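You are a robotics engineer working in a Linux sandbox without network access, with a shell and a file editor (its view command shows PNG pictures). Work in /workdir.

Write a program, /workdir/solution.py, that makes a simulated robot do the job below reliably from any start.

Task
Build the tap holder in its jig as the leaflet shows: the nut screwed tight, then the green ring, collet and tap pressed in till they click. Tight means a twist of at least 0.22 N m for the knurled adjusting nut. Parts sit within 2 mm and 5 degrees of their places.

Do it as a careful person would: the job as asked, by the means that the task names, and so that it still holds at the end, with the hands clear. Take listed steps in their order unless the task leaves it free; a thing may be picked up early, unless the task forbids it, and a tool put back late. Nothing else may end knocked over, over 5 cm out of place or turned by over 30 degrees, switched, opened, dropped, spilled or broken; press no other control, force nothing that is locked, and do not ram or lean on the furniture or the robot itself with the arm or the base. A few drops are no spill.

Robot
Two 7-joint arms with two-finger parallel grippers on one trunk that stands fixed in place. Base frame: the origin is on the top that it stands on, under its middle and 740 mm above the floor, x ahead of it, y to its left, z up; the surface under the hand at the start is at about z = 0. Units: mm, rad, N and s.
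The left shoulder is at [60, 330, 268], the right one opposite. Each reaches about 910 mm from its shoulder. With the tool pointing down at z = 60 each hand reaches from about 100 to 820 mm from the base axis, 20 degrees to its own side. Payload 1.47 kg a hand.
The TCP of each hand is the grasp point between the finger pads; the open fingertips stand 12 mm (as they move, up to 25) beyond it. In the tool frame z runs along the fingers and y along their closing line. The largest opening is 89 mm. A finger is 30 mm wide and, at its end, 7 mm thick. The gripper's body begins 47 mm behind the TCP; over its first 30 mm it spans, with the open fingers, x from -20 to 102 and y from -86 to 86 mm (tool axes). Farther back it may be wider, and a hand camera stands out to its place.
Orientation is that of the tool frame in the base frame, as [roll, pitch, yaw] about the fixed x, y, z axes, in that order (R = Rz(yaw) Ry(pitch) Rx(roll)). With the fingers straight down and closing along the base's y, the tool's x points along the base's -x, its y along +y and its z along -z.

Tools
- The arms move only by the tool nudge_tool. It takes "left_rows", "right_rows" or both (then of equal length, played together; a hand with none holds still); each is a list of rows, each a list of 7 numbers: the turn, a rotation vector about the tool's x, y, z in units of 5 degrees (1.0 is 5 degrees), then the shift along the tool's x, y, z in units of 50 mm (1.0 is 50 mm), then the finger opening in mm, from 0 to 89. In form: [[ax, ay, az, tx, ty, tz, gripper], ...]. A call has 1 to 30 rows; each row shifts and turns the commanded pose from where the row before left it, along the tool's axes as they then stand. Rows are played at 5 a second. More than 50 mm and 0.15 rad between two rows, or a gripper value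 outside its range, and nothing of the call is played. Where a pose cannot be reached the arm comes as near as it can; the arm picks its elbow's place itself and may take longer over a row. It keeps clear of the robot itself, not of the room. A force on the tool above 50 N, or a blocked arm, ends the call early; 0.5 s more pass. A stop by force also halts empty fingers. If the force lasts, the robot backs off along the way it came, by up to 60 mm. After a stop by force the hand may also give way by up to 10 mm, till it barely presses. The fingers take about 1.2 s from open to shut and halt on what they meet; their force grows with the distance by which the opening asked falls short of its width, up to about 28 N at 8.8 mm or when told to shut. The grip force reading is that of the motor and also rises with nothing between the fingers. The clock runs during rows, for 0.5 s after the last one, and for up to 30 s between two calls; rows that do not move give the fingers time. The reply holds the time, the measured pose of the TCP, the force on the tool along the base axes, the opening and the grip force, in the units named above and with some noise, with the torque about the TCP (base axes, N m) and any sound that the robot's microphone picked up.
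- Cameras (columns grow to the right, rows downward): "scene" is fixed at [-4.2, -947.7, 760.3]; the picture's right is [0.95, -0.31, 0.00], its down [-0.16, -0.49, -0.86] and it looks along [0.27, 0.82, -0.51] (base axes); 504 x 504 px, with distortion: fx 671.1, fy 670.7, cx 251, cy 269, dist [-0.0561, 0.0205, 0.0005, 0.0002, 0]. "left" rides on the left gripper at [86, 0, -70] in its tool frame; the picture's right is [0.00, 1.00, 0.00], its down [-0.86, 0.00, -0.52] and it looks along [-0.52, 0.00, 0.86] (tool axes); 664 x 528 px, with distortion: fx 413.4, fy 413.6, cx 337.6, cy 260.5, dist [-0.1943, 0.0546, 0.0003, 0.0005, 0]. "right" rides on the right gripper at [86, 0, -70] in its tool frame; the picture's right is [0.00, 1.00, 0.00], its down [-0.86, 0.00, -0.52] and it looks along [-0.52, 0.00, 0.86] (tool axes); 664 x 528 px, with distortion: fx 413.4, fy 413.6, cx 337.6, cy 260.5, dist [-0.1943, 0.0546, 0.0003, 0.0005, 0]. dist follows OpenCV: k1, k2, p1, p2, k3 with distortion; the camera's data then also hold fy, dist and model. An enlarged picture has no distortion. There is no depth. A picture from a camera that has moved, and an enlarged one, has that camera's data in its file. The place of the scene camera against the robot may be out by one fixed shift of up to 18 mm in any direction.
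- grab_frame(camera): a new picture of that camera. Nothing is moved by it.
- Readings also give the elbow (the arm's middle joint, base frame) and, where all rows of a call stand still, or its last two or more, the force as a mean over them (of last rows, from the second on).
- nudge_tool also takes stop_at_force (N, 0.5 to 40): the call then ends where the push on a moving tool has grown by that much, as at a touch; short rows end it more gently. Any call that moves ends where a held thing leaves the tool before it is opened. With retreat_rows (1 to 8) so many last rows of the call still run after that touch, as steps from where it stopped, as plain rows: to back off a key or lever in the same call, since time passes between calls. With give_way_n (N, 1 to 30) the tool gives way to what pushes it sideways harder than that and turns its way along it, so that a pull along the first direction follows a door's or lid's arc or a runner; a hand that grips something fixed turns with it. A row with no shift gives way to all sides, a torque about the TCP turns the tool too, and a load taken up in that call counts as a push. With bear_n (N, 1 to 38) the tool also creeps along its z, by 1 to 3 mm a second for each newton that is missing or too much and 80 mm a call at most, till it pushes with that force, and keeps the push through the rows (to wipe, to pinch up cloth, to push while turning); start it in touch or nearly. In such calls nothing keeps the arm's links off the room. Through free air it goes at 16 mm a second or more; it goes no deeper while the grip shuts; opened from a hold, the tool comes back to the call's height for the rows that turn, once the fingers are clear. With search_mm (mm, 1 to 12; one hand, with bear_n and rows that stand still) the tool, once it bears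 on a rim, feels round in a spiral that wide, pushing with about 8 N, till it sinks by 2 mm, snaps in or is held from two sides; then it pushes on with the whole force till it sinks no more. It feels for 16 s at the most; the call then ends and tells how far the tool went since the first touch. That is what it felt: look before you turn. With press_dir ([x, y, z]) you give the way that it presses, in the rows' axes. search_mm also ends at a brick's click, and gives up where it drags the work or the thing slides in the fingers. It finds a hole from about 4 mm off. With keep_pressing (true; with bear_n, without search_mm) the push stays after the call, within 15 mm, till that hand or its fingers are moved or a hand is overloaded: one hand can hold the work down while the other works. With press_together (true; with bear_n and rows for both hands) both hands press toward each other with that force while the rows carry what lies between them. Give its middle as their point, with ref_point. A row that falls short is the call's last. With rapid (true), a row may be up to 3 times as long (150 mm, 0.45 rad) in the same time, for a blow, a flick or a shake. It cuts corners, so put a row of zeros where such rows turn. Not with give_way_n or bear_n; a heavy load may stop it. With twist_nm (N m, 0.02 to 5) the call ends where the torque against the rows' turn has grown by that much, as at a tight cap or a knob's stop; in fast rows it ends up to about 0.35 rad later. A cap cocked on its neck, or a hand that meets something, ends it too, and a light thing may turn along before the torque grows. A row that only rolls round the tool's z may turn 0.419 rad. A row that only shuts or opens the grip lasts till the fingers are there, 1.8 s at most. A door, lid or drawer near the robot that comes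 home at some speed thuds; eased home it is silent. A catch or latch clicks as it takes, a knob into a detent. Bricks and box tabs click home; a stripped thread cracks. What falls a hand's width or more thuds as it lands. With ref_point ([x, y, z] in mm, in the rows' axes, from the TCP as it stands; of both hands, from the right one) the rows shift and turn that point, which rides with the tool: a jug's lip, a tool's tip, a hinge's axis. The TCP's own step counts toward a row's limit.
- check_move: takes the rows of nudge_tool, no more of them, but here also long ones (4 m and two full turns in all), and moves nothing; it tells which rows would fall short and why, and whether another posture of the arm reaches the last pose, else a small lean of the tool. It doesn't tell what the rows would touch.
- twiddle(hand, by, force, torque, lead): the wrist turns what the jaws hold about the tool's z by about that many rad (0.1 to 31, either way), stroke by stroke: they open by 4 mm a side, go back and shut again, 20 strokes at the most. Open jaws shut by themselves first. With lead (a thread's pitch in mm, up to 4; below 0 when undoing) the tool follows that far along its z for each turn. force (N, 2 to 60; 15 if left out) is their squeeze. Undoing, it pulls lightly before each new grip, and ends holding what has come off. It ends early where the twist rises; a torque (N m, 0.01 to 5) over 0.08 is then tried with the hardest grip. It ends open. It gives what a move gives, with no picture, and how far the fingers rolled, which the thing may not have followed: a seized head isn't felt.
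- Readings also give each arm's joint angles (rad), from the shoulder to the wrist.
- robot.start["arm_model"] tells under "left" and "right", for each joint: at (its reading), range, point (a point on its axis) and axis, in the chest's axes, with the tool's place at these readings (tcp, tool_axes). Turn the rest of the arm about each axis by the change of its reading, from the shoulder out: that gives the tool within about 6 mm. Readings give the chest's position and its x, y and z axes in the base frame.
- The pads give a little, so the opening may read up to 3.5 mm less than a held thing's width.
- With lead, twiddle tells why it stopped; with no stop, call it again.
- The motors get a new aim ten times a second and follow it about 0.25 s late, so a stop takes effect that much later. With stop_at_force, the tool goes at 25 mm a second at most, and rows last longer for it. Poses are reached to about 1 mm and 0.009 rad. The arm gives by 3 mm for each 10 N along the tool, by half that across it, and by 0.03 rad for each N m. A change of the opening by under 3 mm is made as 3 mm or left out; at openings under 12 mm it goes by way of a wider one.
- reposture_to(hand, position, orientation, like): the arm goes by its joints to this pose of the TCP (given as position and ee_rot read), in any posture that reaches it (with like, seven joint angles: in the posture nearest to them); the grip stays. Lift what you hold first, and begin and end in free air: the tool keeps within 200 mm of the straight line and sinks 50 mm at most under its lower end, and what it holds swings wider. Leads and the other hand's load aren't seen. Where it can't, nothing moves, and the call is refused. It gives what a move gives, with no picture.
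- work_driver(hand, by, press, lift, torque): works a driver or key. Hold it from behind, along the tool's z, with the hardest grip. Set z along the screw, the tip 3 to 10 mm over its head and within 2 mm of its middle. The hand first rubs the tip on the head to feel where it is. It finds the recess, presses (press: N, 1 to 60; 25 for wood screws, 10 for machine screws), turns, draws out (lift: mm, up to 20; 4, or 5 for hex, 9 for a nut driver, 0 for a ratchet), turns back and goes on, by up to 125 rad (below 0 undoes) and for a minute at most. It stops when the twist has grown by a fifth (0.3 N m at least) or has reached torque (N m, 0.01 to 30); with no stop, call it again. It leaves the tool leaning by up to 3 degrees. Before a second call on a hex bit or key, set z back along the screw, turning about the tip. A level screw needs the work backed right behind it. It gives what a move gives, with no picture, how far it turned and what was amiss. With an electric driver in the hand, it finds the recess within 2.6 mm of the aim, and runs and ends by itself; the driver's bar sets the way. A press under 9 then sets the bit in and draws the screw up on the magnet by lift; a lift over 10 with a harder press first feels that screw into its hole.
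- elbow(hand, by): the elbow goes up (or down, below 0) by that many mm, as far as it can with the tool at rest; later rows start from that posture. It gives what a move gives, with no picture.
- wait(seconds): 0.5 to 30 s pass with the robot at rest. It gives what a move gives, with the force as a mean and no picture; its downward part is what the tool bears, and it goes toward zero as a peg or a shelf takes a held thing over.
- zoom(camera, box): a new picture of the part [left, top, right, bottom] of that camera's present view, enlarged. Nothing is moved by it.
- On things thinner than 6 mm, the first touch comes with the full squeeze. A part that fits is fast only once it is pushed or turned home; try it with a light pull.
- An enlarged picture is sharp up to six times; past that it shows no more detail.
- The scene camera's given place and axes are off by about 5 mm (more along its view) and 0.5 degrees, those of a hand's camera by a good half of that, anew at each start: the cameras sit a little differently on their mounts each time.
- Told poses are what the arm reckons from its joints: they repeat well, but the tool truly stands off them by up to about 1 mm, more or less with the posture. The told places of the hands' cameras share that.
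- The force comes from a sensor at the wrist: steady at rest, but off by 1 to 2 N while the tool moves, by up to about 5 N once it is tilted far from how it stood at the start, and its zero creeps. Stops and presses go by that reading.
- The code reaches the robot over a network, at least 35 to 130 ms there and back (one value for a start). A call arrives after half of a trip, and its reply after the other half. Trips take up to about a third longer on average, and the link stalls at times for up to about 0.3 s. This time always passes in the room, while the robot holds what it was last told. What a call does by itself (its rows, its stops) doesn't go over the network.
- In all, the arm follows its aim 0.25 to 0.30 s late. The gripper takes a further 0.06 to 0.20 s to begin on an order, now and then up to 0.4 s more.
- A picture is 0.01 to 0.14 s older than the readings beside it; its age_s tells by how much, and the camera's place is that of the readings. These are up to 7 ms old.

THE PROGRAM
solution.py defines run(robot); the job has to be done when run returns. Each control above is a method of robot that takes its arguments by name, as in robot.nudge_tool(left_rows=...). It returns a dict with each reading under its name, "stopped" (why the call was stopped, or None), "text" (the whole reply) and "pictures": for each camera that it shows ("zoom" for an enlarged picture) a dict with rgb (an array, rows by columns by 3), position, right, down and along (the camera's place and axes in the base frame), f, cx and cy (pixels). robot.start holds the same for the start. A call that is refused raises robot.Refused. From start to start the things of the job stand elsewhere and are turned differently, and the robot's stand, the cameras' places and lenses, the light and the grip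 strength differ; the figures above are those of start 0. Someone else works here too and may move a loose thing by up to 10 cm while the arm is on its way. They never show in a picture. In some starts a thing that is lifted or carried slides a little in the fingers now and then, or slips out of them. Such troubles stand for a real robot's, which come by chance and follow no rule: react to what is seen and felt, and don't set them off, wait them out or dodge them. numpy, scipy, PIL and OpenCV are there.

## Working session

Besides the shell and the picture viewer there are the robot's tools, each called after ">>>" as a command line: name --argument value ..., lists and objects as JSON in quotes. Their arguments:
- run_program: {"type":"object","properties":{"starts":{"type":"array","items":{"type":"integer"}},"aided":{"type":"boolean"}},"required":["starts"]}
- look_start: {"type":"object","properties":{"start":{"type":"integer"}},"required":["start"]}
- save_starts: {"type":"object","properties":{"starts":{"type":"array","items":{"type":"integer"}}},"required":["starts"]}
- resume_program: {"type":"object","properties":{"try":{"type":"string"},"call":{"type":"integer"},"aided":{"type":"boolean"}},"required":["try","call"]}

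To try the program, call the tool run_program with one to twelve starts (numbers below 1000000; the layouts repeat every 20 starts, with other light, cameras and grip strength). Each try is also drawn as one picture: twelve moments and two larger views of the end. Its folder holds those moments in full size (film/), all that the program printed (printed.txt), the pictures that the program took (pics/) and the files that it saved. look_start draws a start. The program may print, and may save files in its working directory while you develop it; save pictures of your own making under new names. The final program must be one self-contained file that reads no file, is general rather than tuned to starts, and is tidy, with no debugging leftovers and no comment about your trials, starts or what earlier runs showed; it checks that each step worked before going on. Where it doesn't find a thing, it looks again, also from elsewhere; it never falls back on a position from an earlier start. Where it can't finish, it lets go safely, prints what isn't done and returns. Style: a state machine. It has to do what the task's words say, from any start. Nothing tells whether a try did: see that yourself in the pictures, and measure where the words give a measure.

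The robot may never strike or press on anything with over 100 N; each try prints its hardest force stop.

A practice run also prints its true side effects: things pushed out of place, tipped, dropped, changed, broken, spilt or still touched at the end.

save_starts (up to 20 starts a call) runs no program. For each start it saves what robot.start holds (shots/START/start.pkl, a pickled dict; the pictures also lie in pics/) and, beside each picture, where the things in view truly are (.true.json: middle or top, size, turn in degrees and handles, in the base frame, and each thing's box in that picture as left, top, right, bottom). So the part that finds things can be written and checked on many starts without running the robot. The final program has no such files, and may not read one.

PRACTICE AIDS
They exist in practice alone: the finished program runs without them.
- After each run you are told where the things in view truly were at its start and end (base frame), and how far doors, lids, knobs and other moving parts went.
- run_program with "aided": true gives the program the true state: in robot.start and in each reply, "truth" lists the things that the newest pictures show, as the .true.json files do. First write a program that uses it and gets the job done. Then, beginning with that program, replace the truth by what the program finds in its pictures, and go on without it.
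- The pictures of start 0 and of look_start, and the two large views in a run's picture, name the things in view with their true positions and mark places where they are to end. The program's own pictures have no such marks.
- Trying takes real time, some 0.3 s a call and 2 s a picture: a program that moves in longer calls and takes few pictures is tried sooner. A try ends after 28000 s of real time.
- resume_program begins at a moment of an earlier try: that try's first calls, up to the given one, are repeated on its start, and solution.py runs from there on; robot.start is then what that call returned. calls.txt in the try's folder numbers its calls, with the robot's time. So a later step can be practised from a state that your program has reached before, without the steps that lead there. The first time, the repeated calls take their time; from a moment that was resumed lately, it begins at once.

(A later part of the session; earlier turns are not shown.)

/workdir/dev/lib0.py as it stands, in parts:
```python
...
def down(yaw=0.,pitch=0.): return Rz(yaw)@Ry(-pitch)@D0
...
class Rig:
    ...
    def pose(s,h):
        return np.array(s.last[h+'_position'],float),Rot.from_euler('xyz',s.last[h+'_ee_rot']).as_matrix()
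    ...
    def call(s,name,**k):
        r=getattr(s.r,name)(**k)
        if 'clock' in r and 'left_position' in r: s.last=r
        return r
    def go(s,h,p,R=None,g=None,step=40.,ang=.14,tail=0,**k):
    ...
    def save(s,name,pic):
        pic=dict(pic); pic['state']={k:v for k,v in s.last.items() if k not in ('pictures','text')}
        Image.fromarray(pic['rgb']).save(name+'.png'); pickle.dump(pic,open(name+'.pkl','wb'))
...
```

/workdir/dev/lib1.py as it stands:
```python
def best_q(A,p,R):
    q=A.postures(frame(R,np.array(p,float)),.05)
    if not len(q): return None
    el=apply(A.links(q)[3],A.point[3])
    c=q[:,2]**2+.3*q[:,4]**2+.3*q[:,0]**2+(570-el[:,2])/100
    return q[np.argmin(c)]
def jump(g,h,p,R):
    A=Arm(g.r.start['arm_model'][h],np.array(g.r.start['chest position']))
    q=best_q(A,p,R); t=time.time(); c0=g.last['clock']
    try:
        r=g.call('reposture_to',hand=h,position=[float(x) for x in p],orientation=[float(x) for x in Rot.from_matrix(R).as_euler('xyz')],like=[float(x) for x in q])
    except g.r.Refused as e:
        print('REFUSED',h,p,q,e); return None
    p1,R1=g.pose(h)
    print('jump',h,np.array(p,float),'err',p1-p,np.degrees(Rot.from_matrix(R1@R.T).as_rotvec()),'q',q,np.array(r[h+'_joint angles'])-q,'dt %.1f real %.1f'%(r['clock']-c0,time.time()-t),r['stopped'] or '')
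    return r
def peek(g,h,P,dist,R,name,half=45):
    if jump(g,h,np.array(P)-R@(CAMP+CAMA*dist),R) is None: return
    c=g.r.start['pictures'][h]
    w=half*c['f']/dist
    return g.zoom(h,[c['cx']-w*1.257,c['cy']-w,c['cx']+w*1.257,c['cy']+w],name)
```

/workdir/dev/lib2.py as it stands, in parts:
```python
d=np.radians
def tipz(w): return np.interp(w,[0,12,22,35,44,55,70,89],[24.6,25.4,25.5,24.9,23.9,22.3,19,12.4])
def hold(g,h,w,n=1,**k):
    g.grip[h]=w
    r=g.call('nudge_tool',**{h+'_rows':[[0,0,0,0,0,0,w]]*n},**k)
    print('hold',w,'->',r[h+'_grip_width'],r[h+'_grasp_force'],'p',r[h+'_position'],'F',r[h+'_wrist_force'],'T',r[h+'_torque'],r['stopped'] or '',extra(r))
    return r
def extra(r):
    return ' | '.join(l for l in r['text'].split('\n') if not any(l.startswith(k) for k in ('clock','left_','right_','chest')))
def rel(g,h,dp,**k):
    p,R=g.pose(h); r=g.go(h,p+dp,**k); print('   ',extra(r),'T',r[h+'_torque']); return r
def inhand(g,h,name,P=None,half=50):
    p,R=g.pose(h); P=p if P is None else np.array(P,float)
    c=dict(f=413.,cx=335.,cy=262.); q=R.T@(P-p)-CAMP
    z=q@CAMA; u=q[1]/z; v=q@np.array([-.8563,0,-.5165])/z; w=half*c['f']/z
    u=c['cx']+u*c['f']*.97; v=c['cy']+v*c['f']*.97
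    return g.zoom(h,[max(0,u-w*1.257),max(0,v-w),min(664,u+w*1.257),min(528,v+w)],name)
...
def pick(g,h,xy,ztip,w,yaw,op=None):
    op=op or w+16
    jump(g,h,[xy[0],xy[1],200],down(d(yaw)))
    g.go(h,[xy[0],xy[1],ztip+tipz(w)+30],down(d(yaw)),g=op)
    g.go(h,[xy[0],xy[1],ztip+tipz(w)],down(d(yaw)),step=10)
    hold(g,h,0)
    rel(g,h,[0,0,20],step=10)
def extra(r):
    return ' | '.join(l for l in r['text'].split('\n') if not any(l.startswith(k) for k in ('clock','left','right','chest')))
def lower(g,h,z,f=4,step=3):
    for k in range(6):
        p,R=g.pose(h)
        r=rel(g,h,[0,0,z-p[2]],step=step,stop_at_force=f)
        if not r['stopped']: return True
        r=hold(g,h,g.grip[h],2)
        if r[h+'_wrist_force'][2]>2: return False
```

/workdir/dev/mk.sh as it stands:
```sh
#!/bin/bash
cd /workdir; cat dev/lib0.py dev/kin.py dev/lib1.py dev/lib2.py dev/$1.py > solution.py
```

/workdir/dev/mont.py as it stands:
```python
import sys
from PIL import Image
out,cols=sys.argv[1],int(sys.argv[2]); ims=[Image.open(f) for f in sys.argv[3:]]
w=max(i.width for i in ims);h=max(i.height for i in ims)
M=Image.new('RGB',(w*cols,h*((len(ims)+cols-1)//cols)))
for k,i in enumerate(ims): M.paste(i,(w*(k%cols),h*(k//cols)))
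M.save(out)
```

View /workdir/view/a.png

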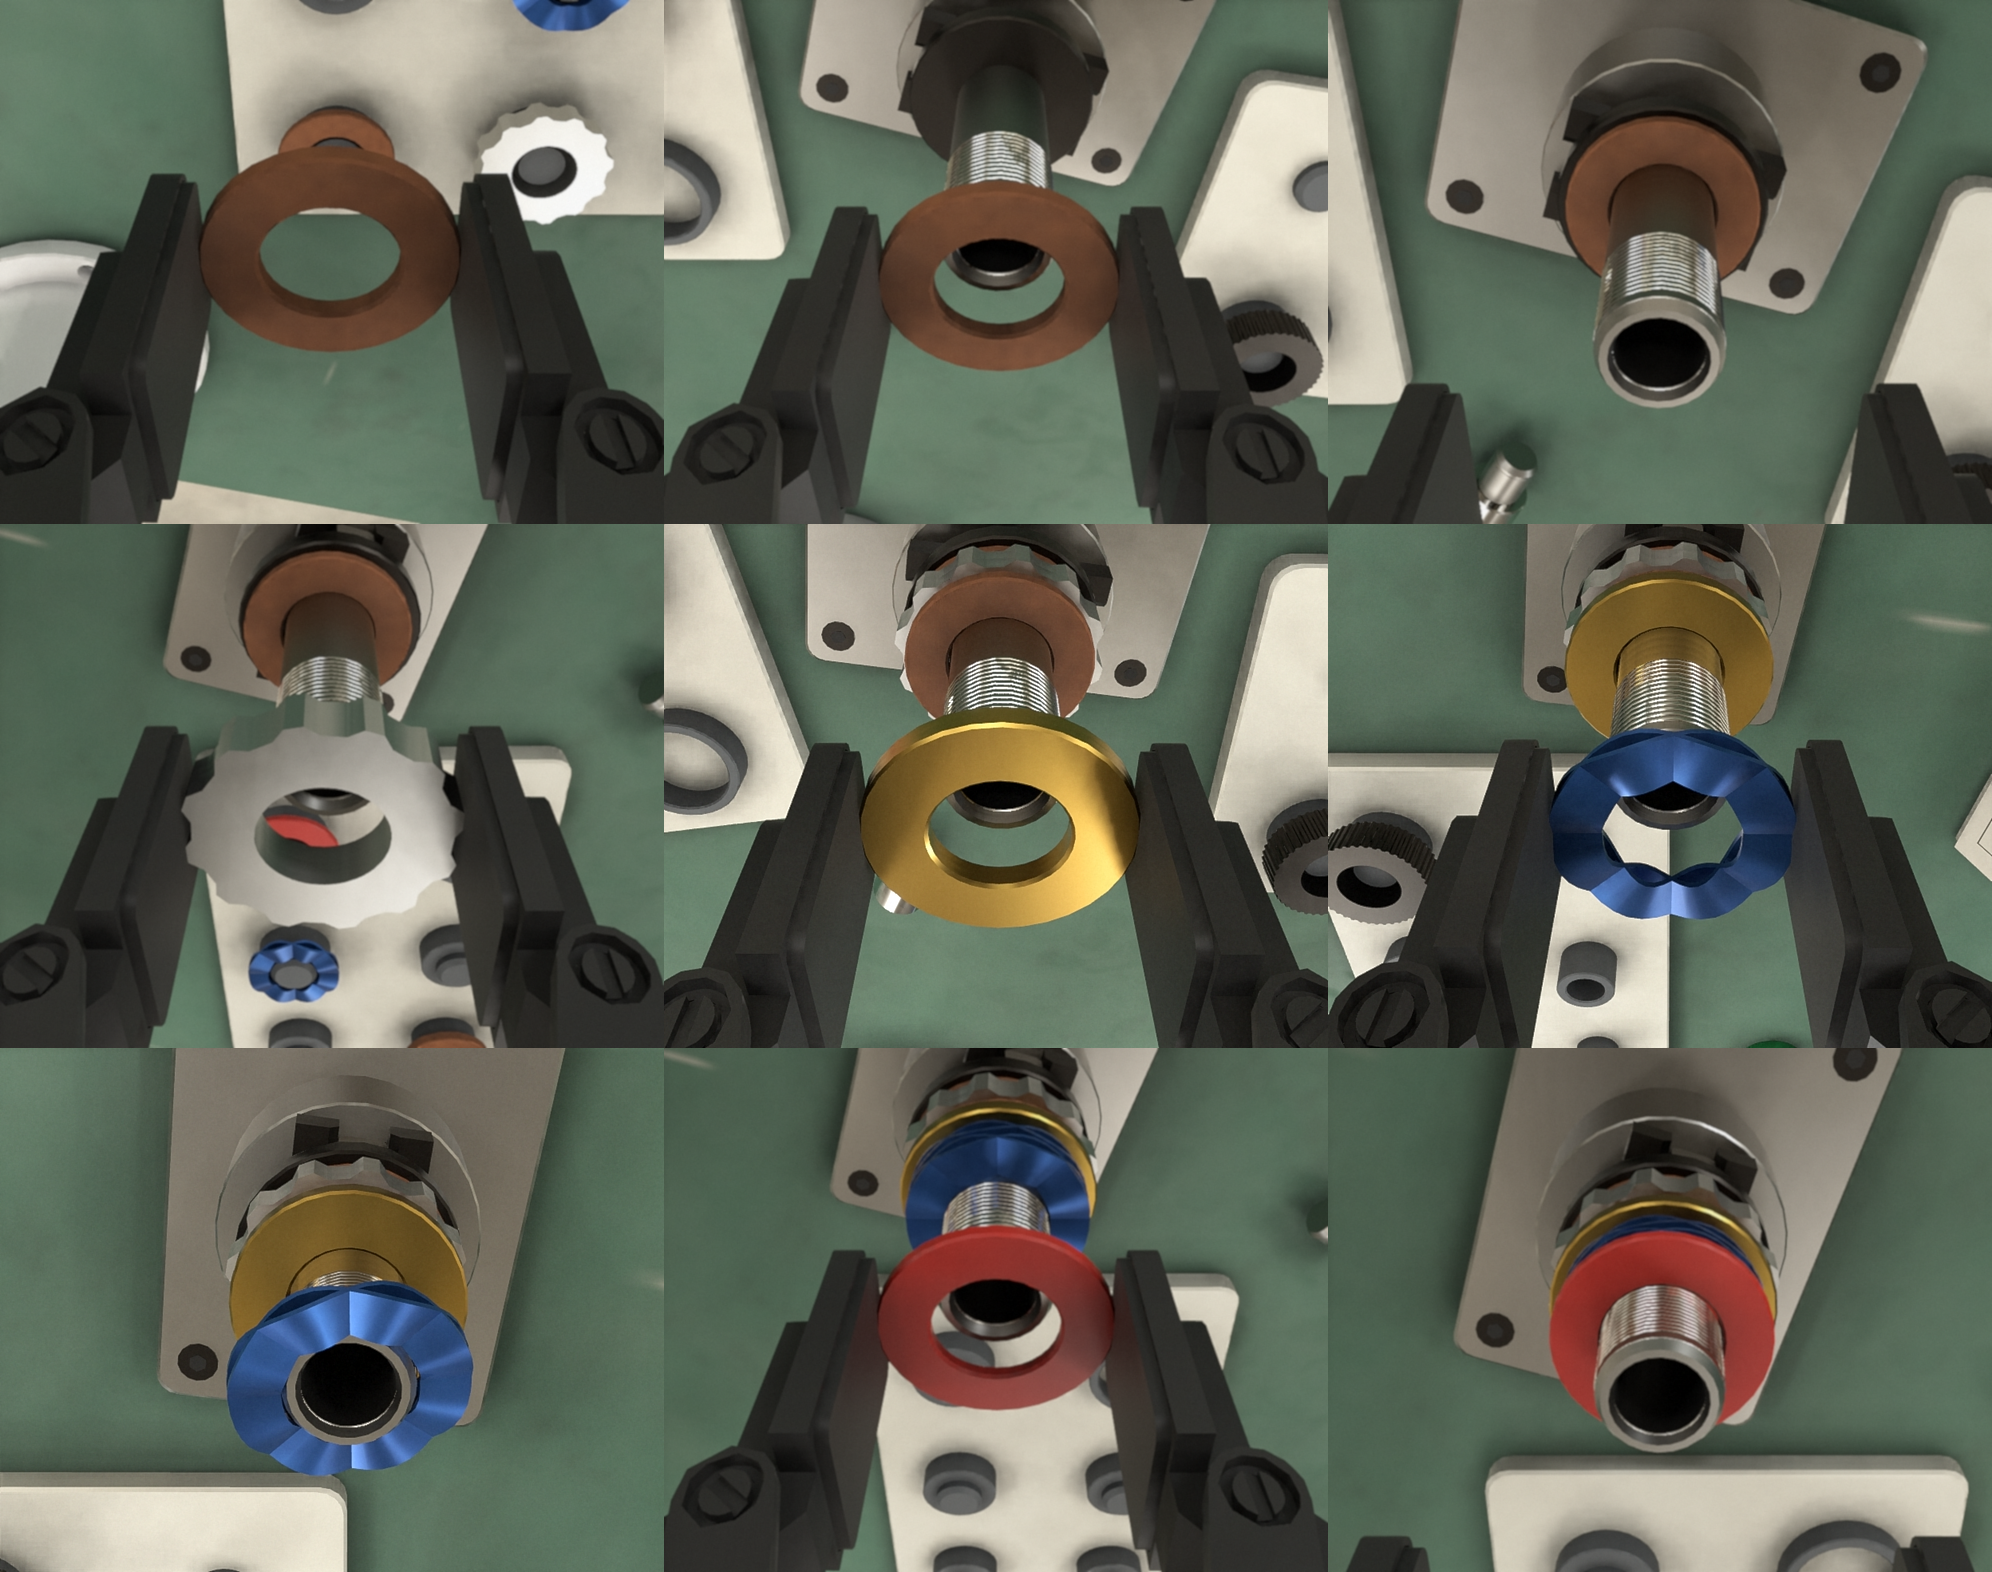

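```bash
cd /workdir && cat > dev/e8.py <<'EOF'
def run(robot):
    g=Rig(robot); h='right'; w=43.6; xy=(254,-137)
    pick(g,h,xy,22,w,270)
    g.go(h,[xy[0],xy[1],170]); inhand(g,h,'n_held',g.pose(h)[0]-[0,0,20],half=40)
    zt=tipz(w)+2
    g.go(h,[349.5,0,170]); g.go(h,[349.5,0,116+zt])
    inhand(g,h,'n_hover',[350,0,111],half=45)
    lower(g,h,88+zt,f=5,step=2)
    print('nut bottom',g.pose(h)[0][2]-zt)
    inhand(g,h,'n_on',[350,0,111],half=45)
    for k in range(6):
        t=time.time()
        r=g.call('twiddle',hand=h,by=12,lead=1.5,torque=.35)
        print({k:v for k,v in r.items() if k not in ('text','pictures') and not k.startswith('left')},extra(r),time.time()-t)
        print('nut bottom',g.pose(h)[0][2]-zt)
        inhand(g,h,'n_tw%d'%k,[350,0,111],half=45)
EOF
dev/mk.sh e8
```

```text
(no output)
```

>>> resume_program --try "010_start8" --call 152

```text
start 8: the program ran to its end; ended at 269 s after 35 calls; force stops 0; side effects: none; picture: runs/011_start8/film.png
truly, at the start (base frame, mm): holder body middle [425.0, 207.0, 48.0], turned -4.0 degrees; friction disc middle [286.0, 269.0, 22.0], turned -73.0 degrees; drive ring middle [236.0, 174.0, 25.0], turned -73.0 degrees; friction disc middle [213.0, 247.0, 22.0], turned -73.0 degrees; pressure plate middle [264.0, -213.0, 23.0], turned -82.0 degrees; wave spring middle [308.0, 197.0, 23.0], turned -73.0 degrees; wave spring middle [274.0, -288.0, 23.0], turned -82.0 degrees; slip washer middle [331.0, 124.0, 22.0], turned -73.0 degrees; knurled adjusting nut middle [254.0, -137.0, 26.0], turned -82.0 degrees; size ring middle [446.0, -295.0, 5.0], turned -156.0 degrees; tap collet middle [211.0, 17.0, 11.0], turned -14.0 degrees; machine tap middle [350.0, -278.0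, 53.0], turned -82.0 degrees; leaflet middle [590.0, 92.0, 133.0], turned -92.0 degrees; fittings board middle [302.0, -208.0, 16.0], turned -82.0 degrees; ring board middle [272.0, 185.0, 13.0], turned -73.0 degrees; tap box middle [670.0, -420.0, 11.0], turned -86.0 degrees
truly, at the end (base frame, mm): holder body middle [350.0, 0.0, 63.0], turned -90.0 degrees; friction disc middle [350.0, 0.0, 55.0], turned -71.0 degrees; drive ring middle [350.0, 1.0, 62.0], turned -72.0 degrees; friction disc middle [349.0, 0.0, 68.0], turned -70.0 degrees; pressure plate middle [349.0, 1.0, 73.0], turned -83.0 degrees; wave spring middle [350.0, 0.0, 83.0], turned -73.0 degrees; wave spring middle [349.0, 1.0, 78.0], turned -93.0 degrees; slip washer middle [350.0, 0.0, 87.0], turned -72.0 degrees; knurled adjusting nut middle [254.0, -138.0, 26.0], turned -81.0 degrees; size ring middle [446.0, -295.0, 5.0], turned -156.0 degrees; tap collet middle [211.0, 17.0, 11.0], turned -14.0 degrees; ring board middle [272.0, 185.0, 13.0], turned -73.0 degrees; fittings board middle [302.0, -208.0, 16.0], turned -82.0 degrees; leaflet middle [590.0, 92.0, 133.0], turned -92.0 degrees
_force': 22.4, 'right_joint angles': [0.595, 0.026, 0.253, 2.295, -0.007, 0.817, -0.538], 'right_elbow': [101.0, -286.0, 560.0], 'chest position': [0.1, -0.1, 267.9], 'chest axes': [[1.0, 0.0, 0.0], [0.0, 1.0, 0.0], [0.0, 0.0, 1.0]], 'fingers rolled': 0.0, 'strokes': 0} fingers rolled: 0.0 | strokes: 0 | stopped: the jaws are shut, and hold nothing 1.605638027191162
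nut bottom 110.45555555555556
{'stopped': 'the jaws are shut, and hold nothing', 'clock': 264.0, 'right_position': [351.0, -0.1, 136.4], 'right_ee_rot': [3.14, -0.004, 1.391], 'right_wrist_force': [0.0, -0.2, 0.1], 'right_mean force': [-0.13, -0.21, 0.22], 'right_torque': [0.02, 0.02, 0.01], 'right_grip_width': 0.0, 'right_grasp_force': 22.6, 'right_joint angles': [0.595, 0.026, 0.253, 2.295, -0.007, 0.817, -0.538], 'right_elbow': [101.0, -286.0, 560.0], 'chest position': [0.1, -0.1, 267.9], 'chest axes': [[1.0, 0.0, 0.0], [0.0, 1.0, 0.0], [0.0, 0.0, 1.0]], 'fingers rolled': 0.0, 'strokes': 0} fingers rolled: 0.0 | strokes: 0 | stopped: the jaws are shut, and hold nothing 1.7671160697937012
nut bottom 110.45555555555556
{'stopped': 'the jaws are shut, and hold nothing', 'clock': 266.3, 'right_position': [351.0, -0.1, 136.4], 'right_ee_rot': [3.14, -0.004, 1.391], 'right_wrist_force': [-0.1, -0.2, 0.2], 'right_mean force': [-0.13, -0.21, 0.23], 'right_torque': [0.02, 0.0, 0.01], 'right_grip_width': 0.0, 'right_grasp_force': 22.3, 'right_joint angles': [0.595, 0.026, 0.253, 2.295, -0.007, 0.817, -0.538], 'right_elbow': [101.0, -286.0, 560.0], 'chest position': [0.1, -0.1, 267.9], 'chest axes': [[1.0, 0.0, 0.0], [0.0, 1.0, 0.0], [0.0, 0.0, 1.0]], 'fingers rolled': 0.0, 'strokes': 0} fingers rolled: 0.0 | strokes: 0 | stopped: the jaws are shut, and hold nothing 1.573232889175415
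nut bottom 110.45555555555556
{'stopped': 'the jaws are shut, and hold nothing', 'clock': 268.7, 'right_position': [351.0, -0.1, 136.4], 'right_ee_rot': [3.14, -0.004, 1.391], 'right_wrist_force': [-0.3, -0.4, 0.2], 'right_mean force': [-0.13, -0.22, 0.23], 'right_torque': [0.04, -0.02, 0.01], 'right_grip_width': 0.0, 'right_grasp_force': 22.8, 'right_joint angles': [0.595, 0.026, 0.253, 2.295, -0.007, 0.817, -0.538], 'right_elbow': [101.0, -286.0, 560.0], 'chest position': [0.1, -0.1, 267.9], 'chest axes': [[1.0, 0.0, 0.0], [0.0, 1.0, 0.0], [0.0, 0.0, 1.0]], 'fingers rolled': 0.0, 'strokes': 0} fingers rolled: 0.0 | strokes: 0 | stopped: the jaws are shut, and hold nothing 1.4880123138427734
nut bottom 110.45555555555556
```

```bash
cd /workdir && r=runs/011_start8; python dev/mont.py view/a.png 2 $r/n_held.png $r/n_hover.png; head -12 $r/printed.txt | cut -c1-250
```

```text
jump right [ 254. -137.  200.] err [ 0.5 -0.5 -0.1] [-0.    0.09  0.01] q [ 0.67 -0.69  0.1   2.71  0.07  1.12 -0.85] [ 0.    0.   -0.01 -0.   -0.   -0.   -0.  ] dt 3.3 real 2.1 
go right [ 254.   -137.     75.94] err [-0.2  -0.3   0.26] [-0.11  0.21  0.01] F [-0.2, 0.1, 0.1] w 59.5 t 214.9
go right [ 254.   -137.     45.94] err [ 0.    0.3  -0.84] [ 0.23 -0.21 -0.1 ] F [0.1, -0.1, 0.3] w 59.5 t 216.2
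hold 0 -> 43.8 27.0 p [254.5, -136.2, 45.4] F [-0.7, -0.4, 0.7] T [0.0, -0.05, -0.01]  
STOP stopped in row 3 (right hand): the held thing left the tool; the commanded pose is now the measured one
go right [ 254.5 -136.2   65.4] err [ 0.2 -0.3  0.7] [ 0.06 -0.06  0.11] F [-0.1, 0.1, -0.1] w 28.7 t 219.1
    stopped in row 3 (right hand): the held thing left the tool; the commanded pose is now the measured one T [-0.03, 0.0, 0.01]
go right [ 254. -137.  170.] err [-0.5  0.2  0. ] [ 0.11 -0.11 -0.  ] F [0.2, 0.4, 0.3] w 0.0 t 220.3
go right [349.5   0.  170. ] err [ 0.2  0.5 -0.7] [-0.29  0.29 -0.11] F [-0.2, -0.2, 0.8] w 0.0 t 222.2
go right [349.5    0.   141.94] err [ 0.   -0.2   0.46] [ 0.11 -0.11 -0.  ] F [-0.7, 0.0, 0.4] w 0.0 t 222.9
STOP stopped in row 6 (right hand): the force on the tool changed by as much as was asked; the commanded pose now lies on the row's line, as far along as the tool got
go right [349.5   -0.2  113.94] err [ 0.1   0.   21.76] [-0.   -0.    0.11] F [-0.3, -0.4, 0.9] w 0.0 t 224.9
```

View /workdir/view/a.png

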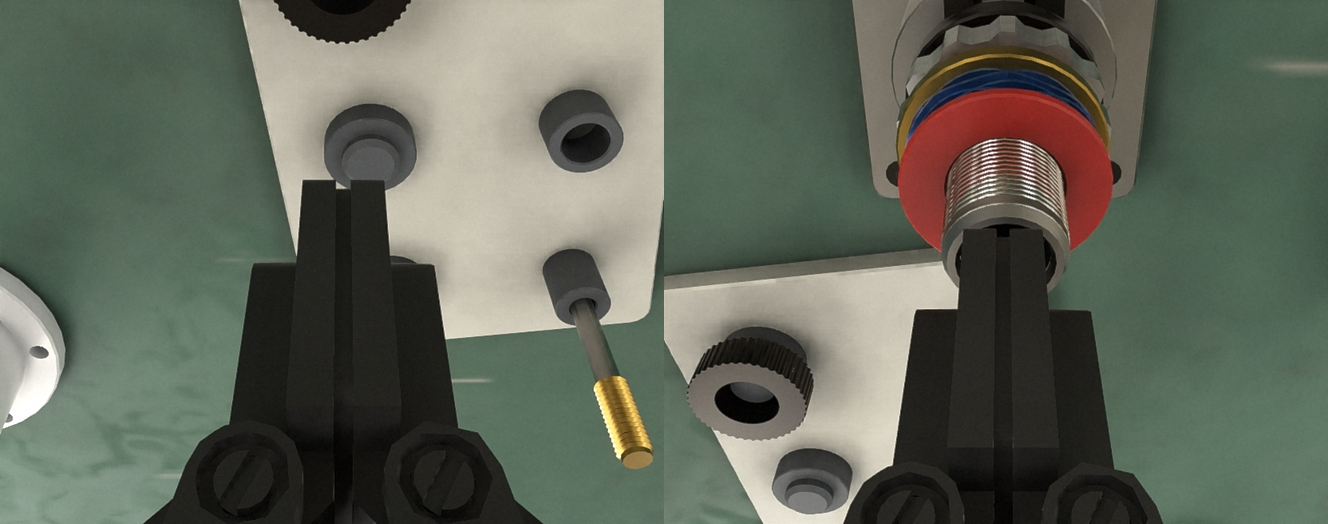

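```bash
cd /workdir && cat > dev/e8.py <<'EOF'
def run(robot):
    g=Rig(robot); h='right'; w=43.6; xy=(254,-137); yaw=270
    jump(g,h,[xy[0],xy[1],200],down(d(yaw)))
    for k in range(3):
        g.go(h,[xy[0],xy[1],76],down(d(yaw)),g=60)
        g.go(h,[xy[0],xy[1],46],down(d(yaw)),step=10)
        hold(g,h,0)
        for j in range(8):
            r=rel(g,h,[0,0,3],step=1.5)
            if r['stopped']: break
        else: break
    g.go(h,[xy[0],xy[1],170]); inhand(g,h,'n_held',g.pose(h)[0]-[0,0,20],half=40)
    zt=tipz(w)+2
    g.go(h,[349.5,0,170]); g.go(h,[349.5,0,116+zt])
    inhand(g,h,'n_hover',[350,0,111],half=45)
    lower(g,h,88+zt,f=5,step=2)
    print('nut bottom',g.pose(h)[0][2]-zt)
    inhand(g,h,'n_on',[350,0,111],half=45)
    for k in range(4):
        t=time.time()
        r=g.call('twiddle',hand=h,by=12,lead=1.5,torque=.35)
        print('TW',r['clock'],r[h+'_position'],r[h+'_ee_rot'],r[h+'_grip_width'],r[h+'_torque'],extra(r),'real',time.time()-t)
        print('nut bottom',g.pose(h)[0][2]-zt)
        inhand(g,h,'n_tw%d'%k,[350,0,111],half=45)
EOF
dev/mk.sh e8
```

```text
(no output)
```

>>> resume_program --try "010_start8" --call 152

```text
start 8: the program ran to its end; ended at 379 s after 38 calls; force stops 0; side effects: none; picture: runs/012_start8/film.png
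truly, at the start (base frame, mm): holder body middle [425.0, 207.0, 48.0], turned -4.0 degrees; friction disc middle [286.0, 269.0, 22.0], turned -73.0 degrees; drive ring middle [236.0, 174.0, 25.0], turned -73.0 degrees; friction disc middle [213.0, 247.0, 22.0], turned -73.0 degrees; pressure plate middle [264.0, -213.0, 23.0], turned -82.0 degrees; wave spring middle [308.0, 197.0, 23.0], turned -73.0 degrees; wave spring middle [274.0, -288.0, 23.0], turned -82.0 degrees; slip washer middle [331.0, 124.0, 22.0], turned -73.0 degrees; knurled adjusting nut middle [254.0, -137.0, 26.0], turned -82.0 degrees; size ring middle [446.0, -295.0, 5.0], turned -156.0 degrees; tap collet middle [211.0, 17.0, 11.0], turned -14.0 degrees; machine tap middle [350.0, -278.0, 53.0], turned -82.0 degrees; leaflet middle [590.0, 92.0, 133.0], turned -92.0 degrees; fittings board middle [302.0, -208.0, 16.0], turned -82.0 degrees; ring board middle [272.0, 185.0, 13.0], turned -73.0 degrees; tap box middle [670.0, -420.0, 11.0], turned -86.0 degrees
truly, at the end (base frame, mm): holder body middle [350.0, 0.0, 63.0], turned -89.0 degrees; friction disc middle [350.0, -1.0, 55.0], turned -71.0 degrees; drive ring middle [350.0, 0.0, 61.0], turned -71.0 degrees; friction disc middle [350.0, -1.0, 68.0], turned -70.0 degrees; pressure plate middle [349.0, -1.0, 72.0], turned -82.0 degrees; wave spring middle [350.0, -1.0, 82.0], turned -73.0 degrees; wave spring middle [350.0, -1.0, 77.0], turned -93.0 degrees; slip washer middle [350.0, -1.0, 86.0], turned -72.0 degrees; knurled adjusting nut middle [350.0, 0.0, 94.0], turned -94.0 degrees; size ring middle [446.0, -295.0, 5.0], turned -156.0 degrees; tap collet middle [211.0, 17.0, 11.0], turned -14.0 degrees; machine tap middle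 [349.0, -278.0, 53.0], turned -83.0 degrees; ring board middle [272.0, 185.0, 13.0], turned -73.0 degrees; fittings board middle [302.0, -208.0, 16.0], turned -82.0 degrees; leaflet middle [590.0, 92.0, 133.0], turned -92.0 degrees
p [350.4, -0.0, 120.3] F [0.3, 0.2, 0.8] T [-0.01, 0.05, 0.01]  
STOP stopped in row 4 (right hand): the force on the tool changed by as much as was asked; the commanded pose now lies on the row's line, as far along as the tool got
go right [350.4    0.   113.94] err [ 0.   -0.    6.36] [0. 0. 0.] F [0.4, 0.1, 0.8] w 43.0 t 241.1
    stopped in row 4 (right hand): the force on the tool changed by as much as was asked; the commanded pose now lies on the row's line, as far along as the tool got T [0.01, 0.05, 0.01]
hold 0 -> 43.0 26.1 p [350.4, -0.0, 120.3] F [0.3, 0.2, 0.6] T [-0.01, 0.04, 0.01]  
STOP stopped in row 4 (right hand): the force on the tool changed by as much as was asked; the commanded pose now lies on the row's line, as far along as the tool got
go right [350.4    0.   113.94] err [-0.1  -0.    6.36] [0.11 0.   0.  ] F [0.7, 0.1, 0.7] w 43.0 t 243.4
    stopped in row 4 (right hand): the force on the tool changed by as much as was asked; the commanded pose now lies on the row's line, as far along as the tool got T [0.04, 0.04, 0.01]
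hold 0 -> 43.0 26.3 p [350.4, -0.0, 120.3] F [0.4, 0.2, 0.4] T [0.01, 0.01, 0.01]  
STOP stopped in row 4 (right hand): the force on the tool changed by as much as was asked; the commanded pose now lies on the row's line, as far along as the tool got
go right [350.4    0.   113.94] err [-0.1  -0.    6.36] [0.   0.   0.11] F [0.6, 0.2, 0.9] w 43.0 t 245.7
    stopped in row 4 (right hand): the force on the tool changed by as much as was asked; the commanded pose now lies on the row's line, as far along as the tool got T [0.0, 0.04, 0.01]
hold 0 -> 43.0 26.5 p [350.4, -0.0, 120.3] F [0.2, 0.0, 0.6] T [0.02, 0.02, 0.02]  
nut bottom 94.35555555555555
TW 288.8 [349.8, -0.5, 118.0] [3.142, -0.009, -1.012] 64.4 [0.02, -0.02, 0.01] fingers rolled: 12.008 | strokes: 5 real 89.56462931632996
nut bottom 92.05555555555556
TW 340.7 [351.3, -0.1, 115.2] [3.124, 0.002, -0.45] 64.4 [0.01, -0.01, 0.0] fingers rolled: 12.008 | strokes: 5 real 106.1945173740387
nut bottom 89.25555555555556
TW 365.4 [350.5, 0.3, 115.5] [3.141, 0.014, 1.257] 64.8 [0.01, -0.01, 0.0] fingers rolled: 1.1 | strokes: 3 | stopped: the twist at the wrist rose to the torque asked for real 52.870378494262695
nut bottom 89.55555555555556
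TW 378.9 [350.6, 0.3, 115.6] [-3.142, 0.012, 1.143] 64.8 [0.0, 0.01, 0.01] fingers rolled: 0.017 | strokes: 2 | stopped: the twist at the wrist rose to the torque asked for real 26.50022053718567
nut bottom 89.65555555555555
```

```bash
cd /workdir && r=runs/012_start8; python dev/mont.py view/a.png 3 $r/n_held.png $r/n_hover.png $r/n_on.png $r/n_tw0.png $r/n_tw1.png $r/n_tw3.png; grep -v "^  " $r/printed.txt | head -32 | cut -c1-170
```

```text
jump right [ 254. -137.  200.] err [0.  0.2 0.3] [-0.    0.09  0.01] q [ 0.67 -0.69  0.1   2.71  0.07  1.12 -0.85] [-0.  0.  0. -0.  0.  0. -0.] dt 3.5 real 2.3 
go right [ 254. -137.   76.] err [ 0.  -0.1 -0.7] [-0.11  0.32  0.13] F [0.1, -0.1, 0.0] w 59.5 t 215.6
go right [ 254. -137.   46.] err [0.4 0.  0.2] [ 0.17 -0.09  0.01] F [0.0, 0.0, 0.5] w 59.5 t 216.8
hold 0 -> 43.8 27.2 p [254.5, -137.0, 46.3] F [0.2, 0.1, 0.7] T [-0.01, 0.03, 0.01]  
go right [ 254.5 -137.    49.3] err [-0.6  0.  -0.3] [-0.11 -0.   -0.  ] F [0.0, 0.1, -0.6] w 43.8 t 219.6
go right [ 253.9 -137.    52. ] err [ 0.5 -0.1  0.2] [0.11 0.   0.  ] F [0.1, 0.1, -0.5] w 43.8 t 220.6
go right [ 254.4 -137.1   55.2] err [-0.2  0.  -0.1] [0. 0. 0.] F [-0.1, 0.2, -0.8] w 43.8 t 221.5
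go right [ 254.2 -137.1   58.1] err [-0.2 -0.2 -0.1] [0. 0. 0.] F [-0.2, 0.1, -0.6] w 43.8 t 222.5
go right [ 254.  -137.3   61. ] err [0.5 0.5 0.3] [ 0.   -0.   -0.11] F [0.0, -0.2, -0.7] w 43.8 t 223.5
go right [ 254.5 -136.8   64.3] err [-0.3 -0.6 -0.4] [-0.11 -0.    0.11] F [-0.2, 0.1, -0.8] w 43.8 t 224.4
go right [ 254.2 -137.4   66.9] err [0.5 0.6 0.3] [0.11 0.   0.  ] F [-0.3, 0.0, -0.7] w 43.8 t 225.6
go right [ 254.7 -136.8   70.2] err [-0.2 -0.2  0. ] [0. 0. 0.] F [0.1, 0.1, -0.6] w 43.8 t 226.6
go right [ 254. -137.  170.] err [-1.  -0.3  0. ] [-0.    0.11 -0.11] F [-0.1, -0.2, -0.7] w 43.8 t 227.7
go right [349.5   0.  170. ] err [1.1 1.  0. ] [ 0.   -0.11  0.11] F [0.0, -0.2, -0.9] w 43.0 t 229.7
go right [349.5    0.   141.94] err [-0.1  -0.4   0.06] [-0.11 -0.   -0.11] F [0.2, 0.1, -0.5] w 43.0 t 230.7
STOP stopped in row 14 (right hand): the force on the tool changed by as much as was asked; the commanded pose now lies on the row's line, as far along as the tool got
go right [349.4   -0.4  113.94] err [1.   0.5  6.36] [-0.    0.11  0.  ] F [0.3, 0.6, 0.7] w 43.0 t 234.3
hold 0 -> 43.0 26.3 p [350.4, 0.1, 120.3] F [0.0, 0.7, 0.6] T [-0.07, 0.0, 0.0]  
STOP stopped in row 4 (right hand): the force on the tool changed by as much as was asked; the commanded pose now lies on the row's line, as far along as the tool got
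go right [350.4    0.1  113.94] err [ 0.   -0.1   6.36] [0. 0. 0.] F [0.5, 0.4, 0.7] w 43.0 t 236.5
hold 0 -> 43.0 26.5 p [350.4, -0.0, 120.3] F [0.2, 0.4, 0.4] T [-0.03, 0.01, -0.01]  
STOP stopped in row 4 (right hand): the force on the tool changed by as much as was asked; the commanded pose now lies on the row's line, as far along as the tool got
go right [350.4    0.   113.94] err [ 0.   -0.    6.36] [0. 0. 0.] F [0.5, 0.5, 0.6] w 43.0 t 238.8
hold 0 -> 43.0 26.6 p [350.4, -0.0, 120.3] F [0.3, 0.2, 0.8] T [-0.01, 0.05, 0.01]  
STOP stopped in row 4 (right hand): the force on the tool changed by as much as was asked; the commanded pose now lies on the row's line, as far along as the tool got
go right [350.4    0.   113.94] err [ 0.   -0.    6.36] [0. 0. 0.] F [0.4, 0.1, 0.8] w 43.0 t 241.1
hold 0 -> 43.0 26.1 p [350.4, -0.0, 120.3] F [0.3, 0.2, 0.6] T [-0.01, 0.04, 0.01]  
STOP stopped in row 4 (right hand): the force on the tool changed by as much as was asked; the commanded pose now lies on the row's line, as far along as the tool got
go right [350.4    0.   113.94] err [-0.1  -0.    6.36] [0.11 0.   0.  ] F [0.7, 0.1, 0.7] w 43.0 t 243.4
hold 0 -> 43.0 26.3 p [350.4, -0.0, 120.3] F [0.4, 0.2, 0.4] T [0.01, 0.01, 0.01]  
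STOP stopped in row 4 (right hand): the force on the tool changed by as much as was asked; the commanded pose now lies on the row's line, as far along as the tool got
go right [350.4    0.   113.94] err [-0.1  -0.    6.36] [0.   0.   0.11] F [0.6, 0.2, 0.9] w 43.0 t 245.7
```

View /workdir/view/a.png

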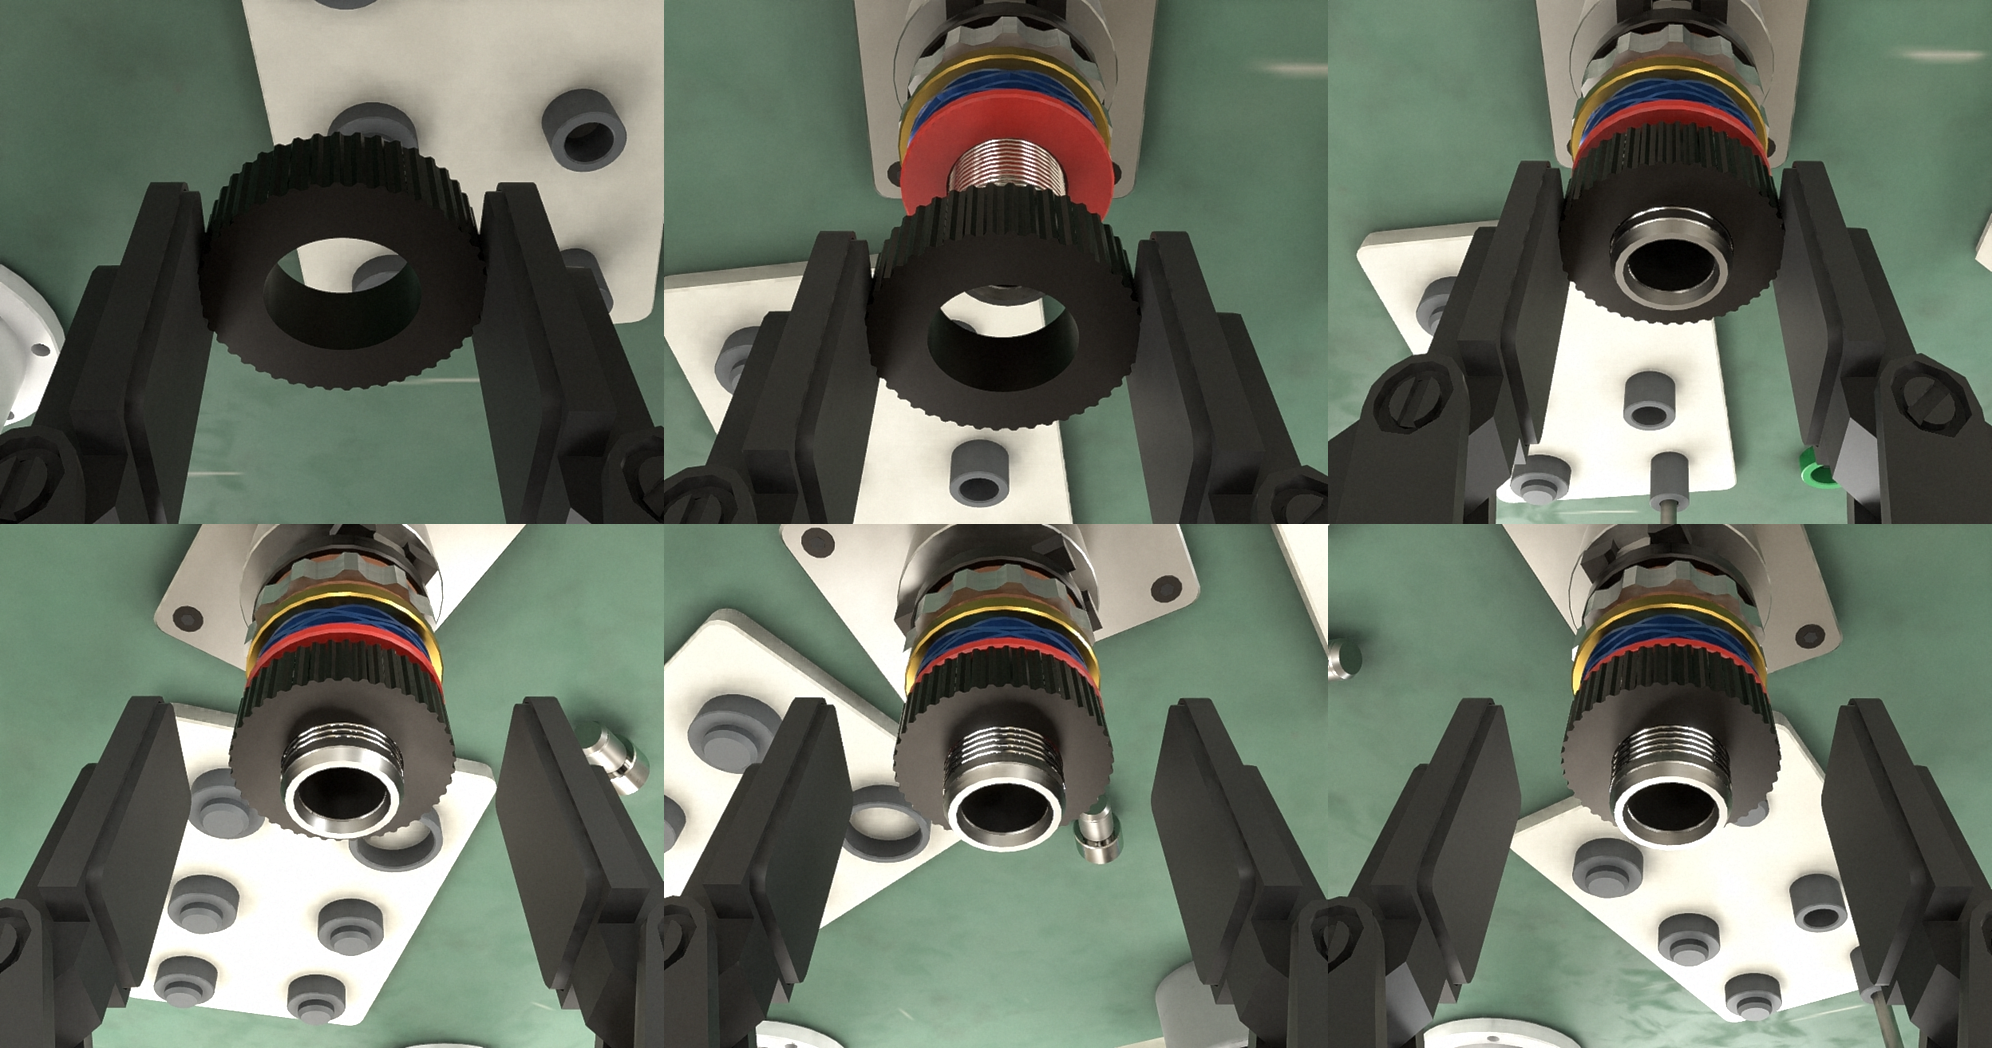

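```bash
cd /workdir && cat > dev/e9.py <<'EOF'
def run(robot):
    g=Rig(robot); h='right'; w=35; xy=(446,-295); g.grip[h]=64
    rel(g,h,[0,0,80])
    pick(g,h,xy,2,w,270)
    g.go(h,[xy[0],xy[1],170]); inhand(g,h,'g_held',g.pose(h)[0]-[0,0,20],half=40)
    zt=tipz(w)+2
    g.go(h,[349.7,0,170],down(d(270))); g.go(h,[349.7,0,116+zt])
    inhand(g,h,'g_hover',[350,0,111],half=45)
    r=rel(g,h,[0,0,-20],step=2,stop_at_force=4)
    print('ring bottom',g.pose(h)[0][2]-zt)
    inhand(g,h,'g_on',[350,0,111],half=45)
    for f in (8,14,20,28,36):
        r=hold(g,h,0,8,bear_n=f)
        print('bear',f,'ring bottom',g.pose(h)[0][2]-zt,r.get(h+'_mean force'),[k for k in r if not k.startswith(('left','right'))])
    inhand(g,h,'g_pressed',[350,0,111],half=45)
    hold(g,h,50); rel(g,h,[0,0,30])
    inhand(g,h,'g_done',[350,0,105],half=40)
EOF
dev/mk.sh e9; tail -3 runs/012_start8/calls.txt
```

```text
188 365.4 s zoom
189 378.9 s twiddle
190 378.9 s zoom
```

>>> resume_program --try "012_start8" --call 190

```text
start 8: the program ran to its end; ended at 284 s after 22 calls; force stops 0; side effects: none; picture: runs/013_start8/film.png
truly, at the start (base frame, mm): holder body middle [425.0, 207.0, 48.0], turned -4.0 degrees; friction disc middle [286.0, 269.0, 22.0], turned -73.0 degrees; drive ring middle [236.0, 174.0, 25.0], turned -73.0 degrees; friction disc middle [213.0, 247.0, 22.0], turned -73.0 degrees; pressure plate middle [264.0, -213.0, 23.0], turned -82.0 degrees; wave spring middle [308.0, 197.0, 23.0], turned -73.0 degrees; wave spring middle [274.0, -288.0, 23.0], turned -82.0 degrees; slip washer middle [331.0, 124.0, 22.0], turned -73.0 degrees; knurled adjusting nut middle [254.0, -137.0, 26.0], turned -82.0 degrees; size ring middle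 [446.0, -295.0, 5.0], turned -156.0 degrees; tap collet middle [211.0, 17.0, 11.0], turned -14.0 degrees; machine tap middle [350.0, -278.0, 53.0], turned -82.0 degrees; leaflet middle [590.0, 92.0, 133.0], turned -92.0 degrees; fittings board middle [302.0, -208.0, 16.0], turned -82.0 degrees; ring board middle [272.0, 185.0, 13.0], turned -73.0 degrees; tap box middle [670.0, -420.0, 11.0], turned -86.0 degrees
truly, at the end (base frame, mm): holder body middle [350.0, 0.0, 63.0], turned -90.0 degrees; friction disc middle [350.0, -1.0, 55.0], turned -71.0 degrees; drive ring middle [350.0, 0.0, 62.0], turned -72.0 degrees; friction disc middle [350.0, 0.0, 68.0], turned -70.0 degrees; pressure plate middle [350.0, 0.0, 73.0], turned -83.0 degrees; wave spring middle [350.0, -1.0, 83.0], turned -73.0 degrees; wave spring middle [350.0, 0.0, 78.0], turned -93.0 degrees; slip washer middle [350.0, -1.0, 87.0], turned -72.0 degrees; knurled adjusting nut middle [264.0, -144.0, 26.0], turned -82.0 degrees; size ring middle [350.0, 0.0, 106.0], turned -157.0 degrees; tap collet middle [211.0, 17.0, 11.0], turned -14.0 degrees; machine tap middle [349.0, -278.0, 53.0], turned -83.0 degrees; ring board middle [272.0, 185.0, 13.0], turned -73.0 degrees; fittings board middle [302.0, -208.0, 16.0], turned -82.0 degrees; leaflet middle [590.0, 92.0, 133.0], turned -92.0 degrees
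.  -295.    56.9] err [ 0.  -1.  -0.1] [ 0.11 -0.09  0.13] F [-0.4, 0.2, 0.0] w 50.4 t 259.2
go right [ 446.  -295.    26.9] err [-0.3  0.5  0.3] [0.11 0.02 0.13] F [0.0, 0.0, 0.3] w 50.4 t 260.3
hold 0 -> 34.6 27.7 p [445.7, -294.5, 27.1] F [0.0, 0.0, 0.6] T [0.01, 0.01, 0.01]  
go right [ 445.7 -294.5   47.1] err [-0.5  0.2 -0.4] [-0.06  0.13 -0.06] F [-0.2, -0.1, 0.1] w 34.6 t 262.6
     T [0.01, -0.01, 0.01]
go right [ 446. -295.  170.] err [ 0.9 -0.3  1. ] [ 0.   -0.13 -0.  ] F [0.0, 0.3, -0.2] w 34.6 t 264.2
go right [349.7   0.  170. ] err [ 0.1  0.8 -0.9] [-0.    0.09  0.13] F [0.1, -0.1, 0.1] w 34.6 t 266.8
go right [349.7   0.  142.9] err [ 0.5 -0.6  0.6] [ 0.   -0.06  0.  ] F [0.3, 0.0, 0.1] w 34.6 t 267.5
STOP stopped in row 9 (right hand): the force on the tool changed by as much as was asked; the commanded pose now lies on the row's line, as far along as the tool got
go right [350.2  -0.6 123.5] err [-0.2  0.5  6.2] [-0.11  0.06 -0.06] F [-0.1, 0.6, 0.7] w 34.6 t 270.1
    stopped in row 9 (right hand): the force on the tool changed by as much as was asked; the commanded pose now lies on the row's line, as far along as the tool got T [0.02, -0.01, 0.01]
ring bottom 102.79999999999998
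hold 0 -> 34.6 27.9 p [350.8, 0.4, 129.5] F [-2.1, -0.3, 8.0] T [-0.01, 0.08, 0.01]  
bear 8 ring bottom 102.6 [-1.5, -0.79, 7.52] ['stopped', 'text', 'clock', 'chest position', 'chest axes', 'pictures']
hold 0 -> 34.6 28.5 p [351.1, 0.6, 129.4] F [-4.7, -3.0, 14.5] T [-0.03, 0.11, 0.0]  
bear 14 ring bottom 102.5 [-3.89, -3.07, 13.72] ['stopped', 'text', 'clock', 'chest position', 'chest axes', 'pictures']
hold 0 -> 34.6 27.8 p [351.0, 0.8, 128.4] F [-6.4, -5.1, 21.0] T [-0.11, 0.24, -0.03]  heard: snap
bear 20 ring bottom 101.5 [-5.77, -4.99, 19.41] ['stopped', 'text', 'clock', 'chest position', 'chest axes', 'heard', 'pictures']
hold 0 -> 34.3 27.9 p [350.9, 2.4, 118.4] F [-6.1, -2.2, 22.6] T [-0.07, 0.13, 0.05]  
bear 28 ring bottom 91.5 [-6.15, -3.9, 22.33] ['stopped', 'text', 'clock', 'chest position', 'chest axes', 'pictures']
hold 0 -> 34.3 27.8 p [350.9, 3.2, 112.6] F [-10.0, -7.7, 36.2] T [-0.16, 0.31, 0.04]  
bear 36 ring bottom 85.69999999999999 [-9.54, -6.15, 33.18] ['stopped', 'text', 'clock', 'chest position', 'chest axes', 'pictures']
hold 50 -> 50.4 0.0 p [350.3, 2.5, 112.7] F [-0.2, 0.0, 0.5] T [0.0, -0.02, 0.02]  
go right [350.3   2.5 142.7] err [ -0.3  -3.3 -16.4] [-0.29  0.23 -0.  ] F [0.0, -0.1, 0.2] w 50.4 t 284.2
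     T [0.01, 0.0, 0.01]
```

```bash
cd /workdir && python - <<'EOF'
import pickle,numpy as np
from PIL import Image
for n,box in (('008_start8/b_held',(505,300,585,380)),('010_start8/f1_done',(120,420,240,524))):
    Image.open(f'runs/{n}.png').crop(box).resize((640,640),Image.BICUBIC).save('view/%s.png'%n[-4:])
p=pickle.load(open('runs/008_start8/b_held.pkl','rb'))
def on(u,v,z):
    d=np.array([(u-p['cx'])/p['f'],(v-p['cy'])/p['f'],1])@np.array([p['right'],p['down'],p['along']]); C=np.array(p['position']); return C+d*(z-C[2])/d[2]
print(on(549,328,11),on(540,349,11))
EOF
python dev/mont.py view/a.png 2 view/held.png view/done.png; tail -2 runs/013_start8/calls.txt
```

```text
[220.15181597  14.91532886  11.        ] [190.81883238  17.20968004  11.        ]
211 284.2 s nudge_tool
212 284.3 s zoom
```

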